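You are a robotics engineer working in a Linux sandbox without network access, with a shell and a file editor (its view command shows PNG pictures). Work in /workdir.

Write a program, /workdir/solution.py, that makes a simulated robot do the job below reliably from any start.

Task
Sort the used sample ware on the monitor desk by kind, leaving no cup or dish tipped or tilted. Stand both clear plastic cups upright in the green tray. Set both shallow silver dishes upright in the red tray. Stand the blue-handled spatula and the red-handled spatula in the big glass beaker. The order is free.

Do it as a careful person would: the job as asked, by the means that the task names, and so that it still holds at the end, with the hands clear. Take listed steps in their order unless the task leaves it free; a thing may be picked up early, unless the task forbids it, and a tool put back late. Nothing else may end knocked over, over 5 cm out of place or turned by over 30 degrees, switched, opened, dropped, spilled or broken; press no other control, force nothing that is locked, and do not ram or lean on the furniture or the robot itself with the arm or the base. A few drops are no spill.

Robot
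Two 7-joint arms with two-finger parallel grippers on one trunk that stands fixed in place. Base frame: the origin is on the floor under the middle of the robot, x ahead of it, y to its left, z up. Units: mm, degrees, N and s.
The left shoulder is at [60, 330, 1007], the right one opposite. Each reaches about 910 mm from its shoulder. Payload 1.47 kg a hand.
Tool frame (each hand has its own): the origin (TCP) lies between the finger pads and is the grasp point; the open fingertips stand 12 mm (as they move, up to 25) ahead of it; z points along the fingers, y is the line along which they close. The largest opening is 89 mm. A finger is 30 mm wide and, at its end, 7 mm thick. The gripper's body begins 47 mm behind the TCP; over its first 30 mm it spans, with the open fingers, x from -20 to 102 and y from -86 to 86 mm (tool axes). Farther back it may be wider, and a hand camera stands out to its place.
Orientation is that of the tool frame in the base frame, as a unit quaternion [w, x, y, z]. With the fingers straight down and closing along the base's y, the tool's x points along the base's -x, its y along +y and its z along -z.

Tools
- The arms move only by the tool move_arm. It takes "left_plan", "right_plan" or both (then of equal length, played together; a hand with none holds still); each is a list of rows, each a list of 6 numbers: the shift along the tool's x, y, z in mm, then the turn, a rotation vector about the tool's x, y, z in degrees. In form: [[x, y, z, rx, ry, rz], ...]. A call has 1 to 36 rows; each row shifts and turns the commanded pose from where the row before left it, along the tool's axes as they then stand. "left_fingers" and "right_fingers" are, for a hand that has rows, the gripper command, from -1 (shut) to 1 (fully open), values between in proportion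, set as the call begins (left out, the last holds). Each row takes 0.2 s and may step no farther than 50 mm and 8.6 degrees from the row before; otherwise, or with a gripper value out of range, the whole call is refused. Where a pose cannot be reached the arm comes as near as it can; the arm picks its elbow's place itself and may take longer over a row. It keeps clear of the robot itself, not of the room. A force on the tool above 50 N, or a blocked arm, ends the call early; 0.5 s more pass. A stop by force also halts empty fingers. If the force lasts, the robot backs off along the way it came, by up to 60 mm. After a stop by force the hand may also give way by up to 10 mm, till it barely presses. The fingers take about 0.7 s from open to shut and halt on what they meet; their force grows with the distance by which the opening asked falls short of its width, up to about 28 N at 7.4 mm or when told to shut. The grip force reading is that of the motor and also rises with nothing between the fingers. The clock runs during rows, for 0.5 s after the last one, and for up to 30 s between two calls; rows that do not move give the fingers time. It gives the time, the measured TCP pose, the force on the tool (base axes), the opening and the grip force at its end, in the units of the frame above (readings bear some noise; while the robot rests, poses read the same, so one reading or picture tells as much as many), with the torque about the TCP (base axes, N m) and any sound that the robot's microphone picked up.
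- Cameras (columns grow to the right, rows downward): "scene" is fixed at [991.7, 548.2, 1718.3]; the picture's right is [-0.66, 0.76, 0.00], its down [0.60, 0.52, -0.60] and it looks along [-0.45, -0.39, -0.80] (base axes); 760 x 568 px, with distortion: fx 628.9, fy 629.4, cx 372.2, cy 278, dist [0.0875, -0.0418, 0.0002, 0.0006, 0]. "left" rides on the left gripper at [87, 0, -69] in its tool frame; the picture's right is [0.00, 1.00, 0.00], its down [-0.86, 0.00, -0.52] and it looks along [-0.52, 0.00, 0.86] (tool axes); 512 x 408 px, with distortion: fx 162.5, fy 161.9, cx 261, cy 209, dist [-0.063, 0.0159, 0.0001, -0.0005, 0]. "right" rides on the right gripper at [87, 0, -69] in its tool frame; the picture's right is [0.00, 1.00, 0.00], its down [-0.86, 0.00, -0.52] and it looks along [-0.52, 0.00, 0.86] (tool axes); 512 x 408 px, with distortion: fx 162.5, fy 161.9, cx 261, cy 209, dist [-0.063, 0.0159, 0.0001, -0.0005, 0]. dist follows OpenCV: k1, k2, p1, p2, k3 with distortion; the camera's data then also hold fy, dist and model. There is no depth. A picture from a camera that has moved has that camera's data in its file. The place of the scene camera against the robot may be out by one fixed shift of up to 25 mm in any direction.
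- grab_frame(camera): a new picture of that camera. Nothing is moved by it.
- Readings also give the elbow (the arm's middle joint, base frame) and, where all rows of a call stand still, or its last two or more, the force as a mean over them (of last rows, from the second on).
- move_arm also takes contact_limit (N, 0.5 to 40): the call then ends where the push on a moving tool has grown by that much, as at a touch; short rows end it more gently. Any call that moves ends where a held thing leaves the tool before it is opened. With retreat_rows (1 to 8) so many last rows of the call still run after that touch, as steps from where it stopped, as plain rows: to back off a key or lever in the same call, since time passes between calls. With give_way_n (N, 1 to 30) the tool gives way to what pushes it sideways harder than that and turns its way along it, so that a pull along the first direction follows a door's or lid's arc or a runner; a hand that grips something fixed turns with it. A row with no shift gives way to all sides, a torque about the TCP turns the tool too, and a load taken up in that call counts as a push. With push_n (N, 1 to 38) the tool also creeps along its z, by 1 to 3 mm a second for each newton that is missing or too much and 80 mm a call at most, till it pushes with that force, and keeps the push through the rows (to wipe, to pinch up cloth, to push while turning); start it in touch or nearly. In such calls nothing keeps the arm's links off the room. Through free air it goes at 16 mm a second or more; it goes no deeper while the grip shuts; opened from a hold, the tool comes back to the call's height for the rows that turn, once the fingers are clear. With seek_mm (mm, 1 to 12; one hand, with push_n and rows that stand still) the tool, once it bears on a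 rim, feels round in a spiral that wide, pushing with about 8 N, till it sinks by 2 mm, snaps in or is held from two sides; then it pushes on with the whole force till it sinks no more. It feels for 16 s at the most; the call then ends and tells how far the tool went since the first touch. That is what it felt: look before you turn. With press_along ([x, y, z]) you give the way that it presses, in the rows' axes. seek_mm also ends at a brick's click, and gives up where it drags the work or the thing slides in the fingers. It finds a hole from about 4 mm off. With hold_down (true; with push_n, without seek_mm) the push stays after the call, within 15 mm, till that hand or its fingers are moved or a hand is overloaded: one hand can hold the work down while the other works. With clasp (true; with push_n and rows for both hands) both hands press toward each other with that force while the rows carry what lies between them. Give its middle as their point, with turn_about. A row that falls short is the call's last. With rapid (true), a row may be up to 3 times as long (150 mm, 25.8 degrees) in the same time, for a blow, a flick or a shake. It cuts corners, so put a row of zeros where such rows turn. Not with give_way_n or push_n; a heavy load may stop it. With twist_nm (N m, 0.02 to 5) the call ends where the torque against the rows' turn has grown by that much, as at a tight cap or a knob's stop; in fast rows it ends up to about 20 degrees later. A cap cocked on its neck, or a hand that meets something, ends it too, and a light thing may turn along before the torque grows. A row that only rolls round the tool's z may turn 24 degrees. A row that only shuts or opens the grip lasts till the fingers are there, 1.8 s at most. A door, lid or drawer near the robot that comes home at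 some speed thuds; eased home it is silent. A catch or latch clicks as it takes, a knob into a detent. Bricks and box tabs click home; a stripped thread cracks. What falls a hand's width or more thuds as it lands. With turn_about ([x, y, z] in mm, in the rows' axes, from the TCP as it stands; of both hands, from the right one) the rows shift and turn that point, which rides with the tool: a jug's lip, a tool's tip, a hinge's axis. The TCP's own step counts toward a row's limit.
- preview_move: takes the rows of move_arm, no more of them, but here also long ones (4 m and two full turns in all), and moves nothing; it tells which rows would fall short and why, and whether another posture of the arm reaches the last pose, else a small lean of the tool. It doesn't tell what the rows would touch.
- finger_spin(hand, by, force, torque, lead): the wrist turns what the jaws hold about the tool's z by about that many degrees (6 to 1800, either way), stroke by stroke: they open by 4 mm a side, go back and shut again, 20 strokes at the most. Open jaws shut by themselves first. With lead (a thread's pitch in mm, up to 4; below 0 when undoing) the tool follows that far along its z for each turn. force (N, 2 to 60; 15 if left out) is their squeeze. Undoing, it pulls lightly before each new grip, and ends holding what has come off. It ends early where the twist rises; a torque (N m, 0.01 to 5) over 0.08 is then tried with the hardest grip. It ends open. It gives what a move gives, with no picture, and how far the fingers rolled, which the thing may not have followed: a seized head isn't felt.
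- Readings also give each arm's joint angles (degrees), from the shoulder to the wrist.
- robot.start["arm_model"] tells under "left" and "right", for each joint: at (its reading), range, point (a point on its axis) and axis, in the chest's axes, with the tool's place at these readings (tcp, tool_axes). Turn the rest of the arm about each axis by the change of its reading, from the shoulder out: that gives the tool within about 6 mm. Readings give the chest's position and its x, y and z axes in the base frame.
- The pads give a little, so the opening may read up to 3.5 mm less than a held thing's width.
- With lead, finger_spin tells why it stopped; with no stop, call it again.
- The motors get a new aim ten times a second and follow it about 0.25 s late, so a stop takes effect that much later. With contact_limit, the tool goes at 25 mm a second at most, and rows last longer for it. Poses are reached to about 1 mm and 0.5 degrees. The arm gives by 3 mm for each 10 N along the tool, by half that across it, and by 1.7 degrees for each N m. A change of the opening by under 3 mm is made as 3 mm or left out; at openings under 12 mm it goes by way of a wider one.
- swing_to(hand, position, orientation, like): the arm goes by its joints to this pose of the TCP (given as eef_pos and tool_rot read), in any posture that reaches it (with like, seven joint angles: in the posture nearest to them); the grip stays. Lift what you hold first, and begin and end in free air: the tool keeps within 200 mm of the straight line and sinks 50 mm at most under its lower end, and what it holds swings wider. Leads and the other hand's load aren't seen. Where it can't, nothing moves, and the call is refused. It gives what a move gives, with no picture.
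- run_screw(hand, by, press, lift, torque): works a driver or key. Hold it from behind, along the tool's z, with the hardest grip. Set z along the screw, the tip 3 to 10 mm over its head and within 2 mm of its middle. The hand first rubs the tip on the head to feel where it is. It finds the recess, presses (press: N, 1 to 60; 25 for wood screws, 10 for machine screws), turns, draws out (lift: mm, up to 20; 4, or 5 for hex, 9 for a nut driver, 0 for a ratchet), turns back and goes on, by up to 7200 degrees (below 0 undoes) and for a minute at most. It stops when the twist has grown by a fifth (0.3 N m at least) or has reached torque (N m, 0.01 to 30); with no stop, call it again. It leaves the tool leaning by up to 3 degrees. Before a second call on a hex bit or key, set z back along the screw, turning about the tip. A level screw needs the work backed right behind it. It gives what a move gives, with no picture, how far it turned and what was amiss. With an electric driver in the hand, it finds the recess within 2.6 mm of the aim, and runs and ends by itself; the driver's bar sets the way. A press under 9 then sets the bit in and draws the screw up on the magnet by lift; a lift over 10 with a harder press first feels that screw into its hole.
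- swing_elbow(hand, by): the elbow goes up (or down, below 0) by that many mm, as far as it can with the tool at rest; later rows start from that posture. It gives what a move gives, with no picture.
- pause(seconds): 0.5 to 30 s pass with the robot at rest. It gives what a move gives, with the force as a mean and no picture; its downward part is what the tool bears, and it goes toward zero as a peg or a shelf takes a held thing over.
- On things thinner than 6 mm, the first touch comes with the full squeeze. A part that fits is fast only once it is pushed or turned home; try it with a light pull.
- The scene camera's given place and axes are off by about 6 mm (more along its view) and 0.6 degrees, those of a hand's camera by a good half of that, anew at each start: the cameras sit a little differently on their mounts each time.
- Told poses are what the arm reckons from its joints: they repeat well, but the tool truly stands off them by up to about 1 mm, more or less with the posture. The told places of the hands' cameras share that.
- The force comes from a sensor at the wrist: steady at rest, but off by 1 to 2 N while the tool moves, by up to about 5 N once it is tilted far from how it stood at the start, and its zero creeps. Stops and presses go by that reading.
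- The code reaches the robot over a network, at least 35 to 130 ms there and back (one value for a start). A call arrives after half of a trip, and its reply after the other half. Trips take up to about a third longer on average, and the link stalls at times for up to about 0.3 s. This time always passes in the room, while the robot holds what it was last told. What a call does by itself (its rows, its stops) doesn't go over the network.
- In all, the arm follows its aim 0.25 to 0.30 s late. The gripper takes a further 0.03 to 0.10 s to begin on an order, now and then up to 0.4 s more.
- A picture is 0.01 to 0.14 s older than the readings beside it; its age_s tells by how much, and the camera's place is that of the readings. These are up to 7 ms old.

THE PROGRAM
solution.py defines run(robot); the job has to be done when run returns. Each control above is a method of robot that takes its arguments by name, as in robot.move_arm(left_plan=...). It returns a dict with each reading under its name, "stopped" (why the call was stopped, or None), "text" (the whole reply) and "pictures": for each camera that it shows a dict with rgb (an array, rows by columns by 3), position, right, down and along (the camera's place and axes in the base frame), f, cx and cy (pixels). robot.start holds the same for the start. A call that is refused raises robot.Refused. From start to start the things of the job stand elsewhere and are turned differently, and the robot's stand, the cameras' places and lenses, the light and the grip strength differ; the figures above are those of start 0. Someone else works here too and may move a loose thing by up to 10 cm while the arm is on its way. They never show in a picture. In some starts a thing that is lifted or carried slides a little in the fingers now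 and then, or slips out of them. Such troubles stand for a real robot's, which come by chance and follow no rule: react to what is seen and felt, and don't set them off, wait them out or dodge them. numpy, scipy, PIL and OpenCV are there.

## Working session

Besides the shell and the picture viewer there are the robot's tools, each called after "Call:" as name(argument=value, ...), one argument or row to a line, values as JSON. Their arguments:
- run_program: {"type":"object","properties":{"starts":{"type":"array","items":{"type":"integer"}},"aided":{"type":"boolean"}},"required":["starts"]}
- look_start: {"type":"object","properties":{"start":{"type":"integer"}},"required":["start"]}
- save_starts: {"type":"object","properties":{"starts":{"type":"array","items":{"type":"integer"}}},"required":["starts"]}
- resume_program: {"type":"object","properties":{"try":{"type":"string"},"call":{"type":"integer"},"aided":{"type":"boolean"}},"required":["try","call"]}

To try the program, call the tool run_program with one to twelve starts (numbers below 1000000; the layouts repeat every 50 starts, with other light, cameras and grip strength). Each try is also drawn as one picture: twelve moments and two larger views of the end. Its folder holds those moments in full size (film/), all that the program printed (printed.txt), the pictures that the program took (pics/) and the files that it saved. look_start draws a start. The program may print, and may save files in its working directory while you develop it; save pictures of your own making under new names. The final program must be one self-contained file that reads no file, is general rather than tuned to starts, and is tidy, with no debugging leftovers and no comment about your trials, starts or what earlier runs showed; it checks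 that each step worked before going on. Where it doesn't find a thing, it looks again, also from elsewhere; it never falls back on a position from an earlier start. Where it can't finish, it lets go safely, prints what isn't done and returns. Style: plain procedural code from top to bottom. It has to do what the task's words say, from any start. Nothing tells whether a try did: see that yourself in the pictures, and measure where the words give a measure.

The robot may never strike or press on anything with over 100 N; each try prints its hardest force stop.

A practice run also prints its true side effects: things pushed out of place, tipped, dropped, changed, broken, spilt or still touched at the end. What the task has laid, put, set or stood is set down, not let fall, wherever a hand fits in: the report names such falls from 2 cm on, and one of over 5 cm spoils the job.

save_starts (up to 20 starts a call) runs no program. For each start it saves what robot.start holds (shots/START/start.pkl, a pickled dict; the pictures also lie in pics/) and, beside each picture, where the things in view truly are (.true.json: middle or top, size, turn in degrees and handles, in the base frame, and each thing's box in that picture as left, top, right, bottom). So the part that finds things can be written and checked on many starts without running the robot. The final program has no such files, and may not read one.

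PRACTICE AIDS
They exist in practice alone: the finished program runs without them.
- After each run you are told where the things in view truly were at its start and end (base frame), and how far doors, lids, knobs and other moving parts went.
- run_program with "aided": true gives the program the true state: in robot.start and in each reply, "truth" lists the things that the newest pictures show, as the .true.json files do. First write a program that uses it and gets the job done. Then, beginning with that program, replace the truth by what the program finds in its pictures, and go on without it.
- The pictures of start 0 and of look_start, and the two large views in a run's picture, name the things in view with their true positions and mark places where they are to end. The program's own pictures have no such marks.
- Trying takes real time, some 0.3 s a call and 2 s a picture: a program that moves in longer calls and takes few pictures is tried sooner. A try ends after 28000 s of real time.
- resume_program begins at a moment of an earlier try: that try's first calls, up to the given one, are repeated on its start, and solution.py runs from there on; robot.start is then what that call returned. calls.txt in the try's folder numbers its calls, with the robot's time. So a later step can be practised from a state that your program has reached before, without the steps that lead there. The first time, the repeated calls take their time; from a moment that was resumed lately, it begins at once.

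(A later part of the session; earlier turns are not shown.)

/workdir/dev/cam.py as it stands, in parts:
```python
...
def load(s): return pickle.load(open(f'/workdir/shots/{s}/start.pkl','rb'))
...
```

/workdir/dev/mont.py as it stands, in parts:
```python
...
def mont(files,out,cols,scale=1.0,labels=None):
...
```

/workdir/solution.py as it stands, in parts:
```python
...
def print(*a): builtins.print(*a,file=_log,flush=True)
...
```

```bash
cd /workdir; cat dev/vis0.py; cat dev/cam.py; cat dev/mont.py; cat dev/furn.py; cat dev/fitdims.py
```

```text
import numpy as np, cv2, pickle
from scipy.spatial.transform import Rotation as Rot
from scipy.optimize import minimize
DESK=785.
ROUND={'short cup':[17,23,72],'tall cup':[14,19,85],'beaker':[33,35,92],'dish':[37.5,43,15]}
NAME={'sample cup':'short cup','tall sample cup':'tall cup','mixing beaker':'beaker','weighing dish':'dish','lab spatula':'spatula','passed tray':'tray','rejected tray':'tray'}
def make_view(pic,gap=89):
    rgb=pic['rgb'].astype(np.float32)
    lum=np.log(cv2.GaussianBlur(rgb@np.float32([.3,.5,.2]),(0,0),0.8)+25)
    col=np.log(cv2.GaussianBlur(rgb,(0,0),1.2)+25)
    Z=0;E=0
    for ch in (lum,0.6*(col[...,0]-col[...,1]),0.4*(col[...,2]-col[...,1])):
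        g=cv2.Scharr(ch,cv2.CV_32F,1,0)/32+1j*cv2.Scharr(ch,cv2.CV_32F,0,1)/32
        Z=Z+g*g;E=E+np.abs(g)**2
    floor=np.median(E[lum>np.percentile(lum,65)])
    Z=Z/(0.5*E+cv2.GaussianBlur(E,(0,0),2.0)+5*floor)
    v=dict(pic);v['axes']=np.array([pic['right'],pic['down'],pic['along']],float);v['position']=np.array(pic['position'],float)
    ok=np.ones(lum.shape,np.float32);ok[:2]=ok[:,:2]=ok[:,-2:]=0;ok[-2:]=0
    if lum.shape[1]==512:
        ok[325:]=0
        for s in (1,-1): cv2.fillConvexPoly(ok,np.int32([[261+s*65,232],[261+s*90,232],[261+s*200,330],[261+s*55,330]]),0)
    v['field']=np.dstack([Z.real*ok,Z.imag*ok,ok]).astype(np.float32);v['floor']=floor
    return v
def sample(v,P,T):
    q=(P-v['position'])@v['axes'].T;t=T@v['axes'].T
    z=np.maximum(q[...,2],1);w=(q[...,0]+1j*q[...,1])/z;d=t[...,0]+1j*t[...,1]-w*t[...,2]
    r2=w.real**2+w.imag**2;k=v['dist'];w=w*(1+r2*(k[0]+r2*k[1]))
    u=(w.real*v['f']+v['cx']).astype(np.float32);vv=(w.imag*v['fy']+v['cy']).astype(np.float32)
    u[(r2>5)|(z<=1)]=-9
    f=cv2.remap(v['field'],u,vv,cv2.INTER_LINEAR);d=d*d/(np.abs(d)**2+1e-9)
    return -(f[...,0]*d.real+f[...,1]*d.imag),f[...,2],u,vv
def round_outline(dims,eye,n=32,kind=''):
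    r0,r1,h=dims;k=(r1-r0)/h
    th=np.arctan2(eye[:,1],eye[:,0])[:,None];rho=np.hypot(eye[:,0],eye[:,1])[:,None]+1e-6
    al=np.arccos(np.clip((r0+k*eye[:,2:3])/rho,-1,1))
    a=(np.arange(n)+.5)/n*2*np.pi-np.pi;s=(np.arange(8)+.5)/8
    ang=np.concatenate([th+a,th+a,th+al+0*s,th-al+0*s],1);z=np.r_[np.ones(n),np.zeros(n),s,s]
    c,sn=np.cos(ang),np.sin(ang);r=r0+(r1-r0)*z
    P=np.stack([r*c,r*sn,z*h+0*c],-1)
    ring=(np.arange(len(z))<2*n)
    T=np.stack([np.where(ring,-sn,k*c),np.where(ring,c,k*sn),np.where(ring,0,1)+0*c],-1)
    near=np.abs(a)<al
    if kind=='dish': W=np.concatenate([np.ones(near.shape),0.7*(np.abs(a)>al+0.5),np.zeros((len(eye),16))],1)
    else: W=np.concatenate([np.where(near,0.4,1),near*r0/r1,np.sin(al)*np.ones(16)],1)
    return P,T,W
def lines(segs):
    P=[];T=[]
    for a,b,n in segs:
        a=np.array(a,float);b=np.array(b,float)
        P+=[a+(b-a)*(i+.5)/n for i in range(n)];T+=[b-a]*n
    return np.array(P),np.array(T)
def tray_outline(eye,d=(100,70,22)):
    a,b,h=d;segs=[];
    for z in (h,0):
        segs+=[([a,-b,z],[a,b,z],7),([-a,-b,z],[-a,b,z],7),([-a,b,z],[a,b,z],10),([-a,-b,z],[a,-b,z],10)]
    P,T=lines(segs);N=np.where(np.abs(P[:,:1])>=a,[1,0,0],[0,1,0])*np.sign(P)
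    facing=(eye@N.T-(P*N).sum(1))>0
    W=np.where(P[:,2]>0,~facing,facing)*1.
    return P+0*eye[:,None],T+0*eye[:,None],W
def outline(kind,eye,dims=None):
    if kind=='tray': return tray_outline(eye,dims if dims is not None else (100,70,22))
    return round_outline(dims if dims is not None else ROUND[kind],eye,kind=kind)
def support(v,kind,pos,R,dims=None):
    pos=np.atleast_2d(pos);R=np.broadcast_to(R,(len(pos),3,3))
    P,T,W=outline(kind,((v['position']-pos)[:,None]@R)[:,0],dims)
    Rt=R.transpose(0,2,1);s,ok,u,vv=sample(v,pos[:,None]+P@Rt,T@Rt)
    return (s*W).sum(1)/W.sum(1),(ok*W).sum(1)/W.sum(1),(u,vv,W,s)
def true_things(pics):
    T={}
    for p in pics:
        for t in p['truth']:
            if t['name'] in NAME:
                c=t.get('centre',t.get('top'));T[(t['name'],round(c[0]),round(c[1]))]=(NAME[t['name']],np.array([c[0],c[1],DESK]),Rot.from_euler('z',t['yaw'],degrees=True).as_matrix(),t['name'])
    return list(T.values())
def shifted(v,x):
    w=dict(v);w['position']=v['position']+x[:3]@v['axes'];w['axes']=Rot.from_rotvec(x[3:]/4,degrees=True).as_matrix()@v['axes'];return w
import numpy as np, cv2, pickle, json
def load(s): return pickle.load(open(f'/workdir/shots/{s}/start.pkl','rb'))
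def axes(c): return np.array([c['right'],c['down'],c['along']],float)
def project(c,P):
    q=(np.asarray(P,float)-c['position'])@axes(c).T
    z=np.maximum(q[...,2],1e-3);x=q[...,0]/z;y=q[...,1]/z;r2=x*x+y*y
    k1,k2,p1,p2,k3=c['dist'];g=1+r2*(k1+r2*(k2+r2*k3))
    return np.stack([c['f']*(x*g+2*p1*x*y+p2*(r2+2*x*x))+c['cx'],c['fy']*(y*g+p1*(r2+2*y*y)+2*p2*x*y)+c['cy']],-1)
def rays(c,uv):
    K=np.array([[c['f'],0,c['cx']],[0,c['fy'],c['cy']],[0,0,1]])
    n=cv2.undistortPointsIter(np.asarray(uv,float).reshape(-1,1,2),K,np.array(c['dist'],float),None,None,(3,40,1e-9)).reshape(-1,2)
    d=np.c_[n,np.ones(len(n))]@axes(c);return d/np.linalg.norm(d,axis=1,keepdims=True)
def onz(c,uv,z):
    d=rays(c,uv);return c['position']+d*((z-c['position'][2])/d[:,2:3])
def tri(obs):
    A=np.zeros((3,3));b=np.zeros(3)
    for c,uv in obs:
        d=rays(c,[uv])[0];M=np.eye(3)-np.outer(d,d);A+=M;b+=M@c['position']
    P=np.linalg.solve(A,b);return P,[np.linalg.norm(project(c,P)-uv).round(1) for c,uv in obs]
def truth(s):
    T={}
    for c in ['scene','left','right']:
        for t in json.load(open(f'/workdir/shots/{s}/pics/000_{c}.true.json'))['things']:
            if 'size' in t: p=t.get('centre',t.get('top')); T[(t['name'],p[0],p[1])]=t
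    return list(T.values())
def line(im,c,a,b,col,k=1):
    P=np.linspace(a,b,30);q=(P-c['position'])@np.array(c['along']);uv=project(c,P[q>50])*k+(k-1)/2
    uv=uv[(np.abs(uv)<3000*k).all(1)]
    if len(uv)>1: cv2.polylines(im,[np.round(uv*16).astype(np.int32)],False,col,1,cv2.LINE_AA,4)
def box(im,c,lo,hi,col,k=1):
    import itertools
    C=[np.array(p,float) for p in itertools.product(*zip(lo,hi))]
    for i in range(8):
        for j in range(i):
            if (C[i]!=C[j]).sum()==1: line(im,c,C[i],C[j],col,k)
import sys,cv2,numpy as np
def mont(files,out,cols,scale=1.0,labels=None):
    ims=[cv2.imread(f) if isinstance(f,str) else f for f in files]
    ims=[cv2.resize(i,None,fx=scale,fy=scale,interpolation=cv2.INTER_AREA if scale<1 else cv2.INTER_CUBIC) for i in ims]
    h=max(i.shape[0] for i in ims);w=max(i.shape[1] for i in ims)
    rows=(len(ims)+cols-1)//cols
    M=np.zeros((rows*h,cols*w,3),np.uint8)
    for k,i in enumerate(ims):
        r,c=divmod(k,cols);M[r*h:r*h+i.shape[0],c*w:c*w+i.shape[1]]=i
        if labels: cv2.putText(M,str(labels[k]),(c*w+5,r*h+18),0,0.6,(0,255,255),2)
    cv2.imwrite(out,M)
if __name__=='__main__':
    mont(sys.argv[4:],sys.argv[1],int(sys.argv[2]),float(sys.argv[3]))
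import sys; sys.path.insert(0,'dev')
from vis0 import *
from cam import line
from mont import mont
cal=pickle.load(open('dev/calib.pkl','rb'))
V=[]
for s in (0,2,3,5,6,7,8,11):
    for p in pickle.load(open(f'runs/005_start{s}/pics.pkl','rb'))[:8]:
        v=shifted(make_view(p['pic']),cal[(s,p['cam'])]);v['right'],v['down'],v['along']=v['axes'];V.append(v)
def sc(segs):
    P,T=lines(segs);a=b=0
    for v in V:
        s,ok,_,_=sample(v,P[None],T[None]);w=np.linalg.norm(P-v['position'],axis=1)<600;a+=(s*w).sum();b+=(ok*w).sum()
    return a/(b+20)
from scipy.ndimage import maximum_filter
def scan(name,f,A,B):
    S=np.array([[sc(f(a,b)) for b in B] for a in A]);pk=np.argwhere((S==maximum_filter(S,3))&(S>0.55*S.max()))
    print(name,sorted([(round(float(S[i,j]),2),float(A[i]),float(B[j])) for i,j in pk],reverse=True)[:5])
scan('edge x',lambda a,b:[([a,-500,785],[a,600,785],40)],np.arange(440,462,1.),[0])
scan('tester side y,z',lambda a,b:[([600,a,b],[800,a,b],12)],np.arange(-560,-480,3.),np.arange(782,930,4.))
scan('tester front x,z',lambda a,b:[([a,-560,b],[a,-720,b],10)],np.arange(550,600,3.),np.arange(782,930,4.))
scan('plate front x,z',lambda a,b:[([a,300,b],[a,470,b],10)],np.arange(815,860,2.),np.arange(783,800,3.))
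scan('plate side y',lambda a,b:[([850,a,b],[920,a,b],6)],np.arange(220,560,2.),[790])
scan('bezel x,z',lambda a,b:[([a,40,b],[a,730,b],30)],np.arange(815,860,3.),np.arange(880,950,3.))
import sys; sys.path.insert(0,'dev')
from vis0 import *
np.set_printoptions(suppress=True,precision=1,linewidth=200)
D=[]
for s in range(12):
    pics=pickle.load(open(f'runs/005_start{s}/pics.pkl','rb'));T=[t for t in true_things(pics) if t[0]!='spatula']
    for h in ('left','right'):
        V=[make_view(p['pic']) for p in pics if p['cam']==h]
        pairs=[(i,t) for i,v in enumerate(V) for t in T if support(v,*t[:3])[1][0]>0.7]
        D.append(dict(s=s,h=h,V=V,pairs=pairs,x=np.zeros(6)))
dims={k:np.array(v,float) for k,v in ROUND.items()};dims['tray']=np.array([100,70,22.])
for rnd in range(2):
    for d in D:
        def f(x):
            W=[shifted(v,x) for v in d['V']];return -np.mean([support(W[i],*t[:3],dims[t[0]])[0][0] for i,t in d['pairs']])
        r=minimize(f,d['x'],method='Nelder-Mead',options=dict(initial_simplex=d['x']+np.r_[np.zeros((1,6)),np.eye(6)*2.5],xatol=.1,fatol=1e-3,maxfev=250));d['x']=r.x;d['W']=[shifted(v,r.x) for v in d['V']]
        if rnd==1: print(d['s'],d['h'],r.x[:3],(r.x[3:]/4).round(2).tolist(),round(f(np.zeros(6)),2),round(r.fun,2),'noise',round(1000*d['V'][0]['floor']**.5,1))
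    for k in dims:
        L=[(d['W'][i],t) for d in D for i,t in d['pairs'] if t[0]==k]
        r=minimize(lambda x:-np.mean([support(v,*t[:3],x)[0][0] for v,t in L]),dims[k],method='Nelder-Mead',options=dict(initial_simplex=dims[k]+np.r_[np.zeros((1,3)),np.eye(3)*2],xatol=.1,fatol=1e-3))
        dims[k]=r.x;print(k,r.x,round(r.fun,2),len(L))
pickle.dump({(d['s'],d['h']):d['x'] for d in D},open('dev/calib.pkl','wb'))
X=np.array([d['x'] for d in D]);print(X.mean(0),X.std(0))
```

View /workdir/start0/pics/000_scene.png

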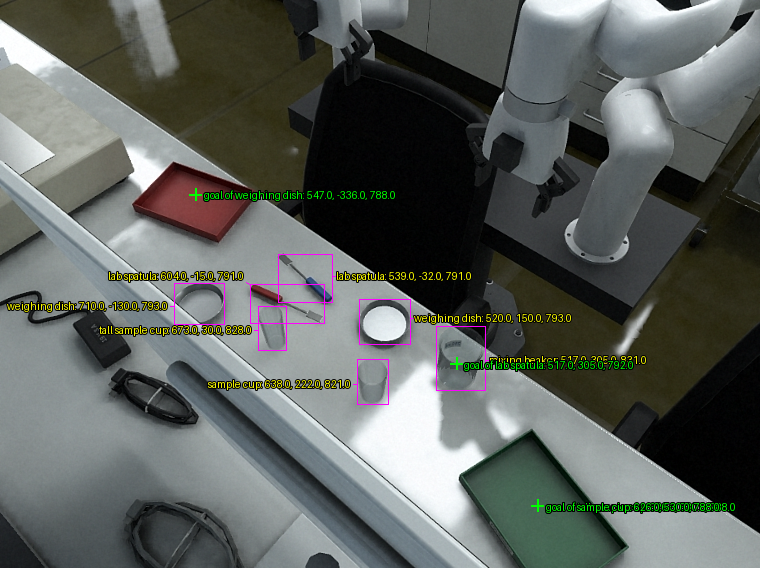

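```bash
cd /workdir; cat > /tmp/a.py <<'E'
import sys; sys.path.insert(0,'dev')
import pickle,cv2
from mont import mont
P=pickle.load(open('runs/005_start3/pics.pkl','rb'))
mont([p['pic']['rgb'][:,:,::-1].copy() for p in P[:8]],'dev/m0.png',3,1.0,[p['cam']+p['tag'] for p in P[:8]])
print(P[0]['rep']); print(P[0]['truth']); print({k:v for k,v in P[0]['pic'].items() if k!='rgb'})
S=pickle.load(open('shots/0/start.pkl','rb')); print(S['arm_model']['left']); print(S.keys())
E
python /tmp/a.py; cat solution.py | tail -70
```

```text
{'stopped': None, 'time_s': 8.2, 'left_eef_pos': [470.2, 440.4, 1020.6], 'left_tool_rot': [0.001, 0.976, 0.0, 0.216], 'left_contact_force': [0.0, 0.1, 0.0], 'left_torque': [-0.07, -0.03, -0.01], 'left_finger_gap': 88.8, 'left_gripper_force': 0.0, 'left_joint angles': [-17.1, -27.1, -0.7, 142.5, 10.9, 41.3, -24.5], 'left_elbow': [-23.0, 304.9, 1291.8], 'right_eef_pos': [399.9, -449.7, 1099.8], 'right_tool_rot': [0.002, 1.0, 0.0, 0.002], 'right_contact_force': [0.0, -0.3, 0.0], 'right_torque': [0.05, 0.01, 0.0], 'right_finger_gap': 88.8, 'right_gripper_force': 0.1, 'right_joint angles': [-18.4, -22.6, -0.7, 117.5, -0.4, 85.0, -19.0], 'right_elbow': [-1.0, -309.9, 1298.1], 'chest position': [-0.1, -0.0, 1007.0], 'chest axes': [[1.0, 0.0, 0.0], [0.0, 1.0, 0.0], [0.0, 0.0, 1.0]]}
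[{'name': 'tall sample cup', 'centre': [674.0, 53.0, 828.0], 'size': [40.0, 38.0, 85.0], 'yaw': -166.0, 'tilt': 0, 'foot_top_z': [785.0, 870.0]}, {'name': 'passed tray', 'top': [620.0, 504.0, 788.0], 'size': [184.0, 124.0], 'yaw': -15.0}, {'name': 'sample cup', 'centre': [662.0, 225.0, 821.0], 'size': [48.0, 46.0, 72.0], 'yaw': -132.0, 'tilt': 0, 'foot_top_z': [785.0, 857.0]}, {'name': 'weighing dish', 'centre': [501.0, 177.0, 793.0], 'size': [90.0, 86.0, 15.0], 'yaw': 5.0, 'tilt': 0, 'foot_top_z': [785.0, 800.0]}, {'name': 'rejected tray', 'top': [517.0, -292.0, 788.0], 'size': [184.0, 124.0], 'yaw': -95.0}, {'name': 'weighing dish', 'centre': [710.0, -130.0, 793.0], 'size': [90.0, 86.0, 15.0], 'yaw': -90.0, 'tilt': 0, 'foot_top_z': [785.0, 800.0]}, {'name': 'lab spatula', 'centre': [568.0, -78.0, 791.0], 'size': [150.0, 14.0, 12.0], 'yaw': -178.0, 'tilt': 0, 'foot_top_z': [785.0, 797.0]}, {'name': 'mixing beaker', 'centre': [756.0, 187.0, 831.0], 'size': [74.0, 70.0, 92.0], 'yaw': 96.0, 'tilt': 0, 'foot_top_z': [785.0, 877.0]}, {'name': 'lab spatula', 'centre': [587.0, 86.0, 791.0], 'size': [150.0, 14.0, 12.0], 'yaw': 104.0, 'tilt': 0, 'foot_top_z': [785.0, 797.0]}, {'name': 'passed tray', 'centre': [620.0, 504.0, 796.0], 'size': [200.0, 140.0, 22.0], 'yaw': -15.0, 'tilt': 0, 'foot_top_z': [785.0, 807.0]}, {'name': 'rejected tray', 'centre': [517.0, -292.0, 796.0], 'size': [200.0, 140.0, 22.0], 'yaw': -95.0, 'tilt': 0, 'foot_top_z': [785.0, 807.0]}, {'name': 'die plug knob', 'centre': [713.0, -644.0, 1052.0], 'handles': [[678.0, -644.0, 1052.0]], 'moves': 'slides', 'axis': [-1.0, 0.0, 0.0], 'now': 0.0, 'shut_open': [0.0, 35.0]}, {'name': 'melt flow tester start button', 'centre': [569.0, -692.0, 847.0], 'handles': [[565.0, -692.0, 847.0]], 'moves': 'slides', 'axis': [1.0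, 0.0, 0.0], 'now': -0.0, 'shut_open': [0.0, 4.0]}, {'name': 'melt flow tester heat button', 'centre': [569.0, -726.0, 847.0], 'handles': [[565.0, -726.0, 847.0]], 'moves': 'slides', 'axis': [1.0, 0.0, 0.0], 'now': -0.0, 'shut_open': [0.0, 4.0]}, {'name': 'computer monitor', 'centre': [935.0, 385.0, 1062.0], 'size': [770.0, 210.0, 563.0], 'yaw': -90.0, 'tilt': 0, 'foot_top_z': [781.0, 1344.0]}, {'name': 'melt flow tester purge button', 'centre': [569.0, -760.0, 847.0], 'handles': [[565.0, -760.0, 847.0]], 'moves': 'slides', 'axis': [1.0, 0.0, 0.0], 'now': -0.0, 'shut_open': [0.0, 4.0]}]
{'position': array([ 520.3,  440.8, 1119.7]), 'right': array([-3.e-04, -1.e+00,  4.e-04]), 'down': array([-9.945e-01,  4.000e-04,  1.045e-01]), 'along': array([-1.045e-01, -4.000e-04, -9.945e-01]), 'f': 162.5, 'cx': 261.0, 'cy': 209.0, 'fy': 161.9, 'dist': array([-0.063 ,  0.0159,  0.0001, -0.0005,  0.    ]), 'model': 'radial', 'age_s': 0.096}
{'at': [50.33, -34.34, -27.52, 123.88, -15.01, 87.43, -152.22], 'range': [[-175.0, 175.0], [-116.0, 118.0], [-175.0, 175.0], [-3.0, 181.0], [-175.0, 175.0], [-95.0, 178.0], [-175.0, 175.0]], 'point': [[60.0, 330.0, 0.0], [60.0, 330.0, 0.0], [-45.5, 457.2, 241.9], [-2.3, 443.1, 268.2], [312.9, 300.2, 327.5], [312.9, 300.2, 327.5], [380.1, 264.6, 230.5]], 'axis': [[0.0, 0.0, -1.0], [0.7697, 0.6384, 0.0], [0.3601, -0.4341, -0.8258], [0.439, 0.8599, -0.2606], [-0.8842, 0.465, 0.045], [0.4654, 0.8851, -0.002], [0.0011, 0.0016, 1.0]], 'slides': [False, False, False, False, False, False, False], 'tcp': [379.9, 264.4, 80.7], 'tool_axes': [[-1.0, -0.0008, 0.0011], [-0.0008, 1.0, -0.0016], [-0.0011, -0.0016, -1.0]]}
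dict_keys(['stopped', 'text', 'time_s', 'left_eef_pos', 'left_tool_rot', 'left_contact_force', 'left_torque', 'left_finger_gap', 'left_gripper_force', 'left_joint angles', 'left_elbow', 'right_eef_pos', 'right_tool_rot', 'right_contact_force', 'right_torque', 'right_finger_gap', 'right_gripper_force', 'right_joint angles', 'right_elbow', 'chest position', 'chest axes', 'pictures', 'arm_model'])
def get_arm(start,hand):
    arm={k:np.array(v,float) for k,v in start['arm_model'][hand].items()};arm['chest']=np.array(start['chest position'],float);return arm
def quat(R):
    x,y,z,w=Rot.from_matrix(R).as_quat();return [float(w),float(x),float(y),float(z)]
def toolo(az=0,tilt=0):
    "camera toward azimuth az; fingers tilted toward az"
    return Rot.from_euler('ZY',[az,-tilt],degrees=True).as_matrix()@np.diag([1.,-1,-1])
def seed(hand,p,az):
    s=1 if hand=='left' else -1
    b=np.degrees(np.arctan2(p[1]-s*330,p[0]-60))
    return np.array([-s*b,0,0,100,0,80,s*(((az-b)+180)%360-180)])
class Bot:
    def __init__(s,robot):
        s.robot=robot;s.rep=robot.start;s.arms={h:get_arm(s.rep,h) for h in ('left','right')};s.cmd={h:pose(s.rep,h) for h in s.arms};s.pics=[];s.T={}
        s.upd()
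    def upd(s):
        s.truth=s.rep.get('truth',[])
    def note(s,tag,hand):
        rep=s.rep;s.upd()
        print(tag,hand[0],rep[hand+'_eef_pos'],np.round(rep[hand+'_joint angles']).astype(int),'gap',rep[hand+'_finger_gap'],rep[hand+'_gripper_force'],'F',rep[hand+'_contact_force'],(rep['stopped'] or '')[:60],rep['time_s'],[l for l in rep['text'].split('\n') if 'sound' in l or 'heard' in l])
    def go(s,hand,p,R=None,step=40,**kw):
        p0,R0=s.cmd[hand];R=R0 if R is None else R;p=np.array(p,float)
        s.rep=s.robot.move_arm(**{hand+'_plan':rows_between(p0,R0,p,R,step)},**kw)
        s.cmd[hand]=pose(s.rep,hand) if s.rep['stopped'] else (p,R)
        s.note(f'go {p.round()}',hand)
    def swing(s,hand,p,R,az):
        p=np.array(p,float);q,e=ik(s.arms[hand],p,R,seed(hand,p,az),rest=0)
        s.rep=s.robot.swing_to(hand=hand,position=[float(v) for v in p],orientation=quat(R),like=[float(v) for v in q[0]])
        s.cmd[hand]=(p,R);s.note(f'swing {p.round()}',hand)
    def grip(s,hand,gap):
        s.rep=s.robot.move_arm(**{hand+'_plan':[[0]*6]*2,hand+'_fingers':float(np.clip(gap/44.5-1,-1,1))});s.note(f'grip {gap}',hand)
    def pic(s,cam,tag=''):
        r=s.robot.grab_frame(camera=cam);s.truth=r['truth']
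        s.pics.append(dict(cam=cam,tag=tag,pic=r['pictures'][cam],truth=r['truth'],rep={k:v for k,v in s.rep.items() if k not in('truth','pictures','text')}))
    def show(s,name):
        for t in s.truth:
            if name in t['name'] and 'centre' in t: print('    T',t['name'],t['centre'],'yaw',t['yaw'],'tilt',t['tilt'],t['foot_top_z'],t['size'])
    def save(s): pickle.dump(s.pics,open('pics.pkl','wb'))
_log=open('log.txt','w')
import builtins
def print(*a): builtins.print(*a,file=_log,flush=True)
def run(robot):
    b=Bot(robot)
    b.swing('right',[400,-450,1100],toolo(),0);b.swing('left',[400,450,1100],toolo(),0)
    L='left';R='right'
    # dish, closing along x
    for roll in (-18,):
        Rt=toolo(90)@Rot.from_euler('x',roll,degrees=True).as_matrix()
        print('z',Rt[:,2])
        g=np.array([710-40,-130,791.5])-Rt[:,2]*24.5
        b.swing(R,g+[0,0,100],Rt,90);b.grip(R,20)
        b.go(R,g-Rt[:,2]*20);b.pic(R,'dish above');b.go(R,g,step=3,contact_limit=4)
        b.grip(R,0);b.show('dish');b.go(R,g+[0,0,30],step=10);b.show('dish');b.pic(R,'dish lifted');b.pic('scene')
        b.go(R,g+[0,0,12],step=10);b.go(R,g-[0,0,3],step=2,contact_limit=3);b.show('dish');b.grip(R,14);b.go(R,g-Rt[:,2]*100);b.show('dish')
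    b.swing(R,[400,-450,1100],toolo(),0)
    # spatula
    u=np.array([np.cos(np.radians(-97)),np.sin(np.radians(-97)),0]);Rt=toolo(83,-15)
    pad=np.array([539,-32,791.])-48*u
    g=pad-Rt[:,2]*(814.5-791)/np.cos(np.radians(15))
    b.swing(L,g+[0,0,120],Rt,83);b.grip(L,35);b.pic(L,'spat high')
    b.go(L,g+[0,0,20]);b.pic(L,'spat above');b.go(L,g,step=3,contact_limit=4)
    b.grip(L,0);b.show('spatula');b.go(L,g+[0,0,30],step=10);b.pic(L,'spat lifted');b.show('spatula')
    tip=Rt.T@(np.array([539,-32,791.])+75*u-g);print('tip',tip)
    b.go(L,g+[0,0,220])
    Rp=toolo(0,57);p=np.array([517,305,792.])-Rp@tip
    b.swing(L,p+[0,0,110],Rp,0);b.pic(L,'spat over');b.pic('scene');b.show('spatula')
    b.go(L,p+[0,0,15],step=15);b.go(L,p-[0,0,8],step=2,contact_limit=2);b.pic(L,'spat in');b.show('spatula')
    b.grip(L,30);b.show('spatula');b.go(L,b.cmd[L][0]-60*Rp[:,2],step=15);b.pic(L,'spat put');b.show('spatula')
    b.swing(L,[400,450,1100],toolo(),0);robot.pause(seconds=3);b.pic('scene');b.show('spatula');b.show('beaker')
    b.save()
```

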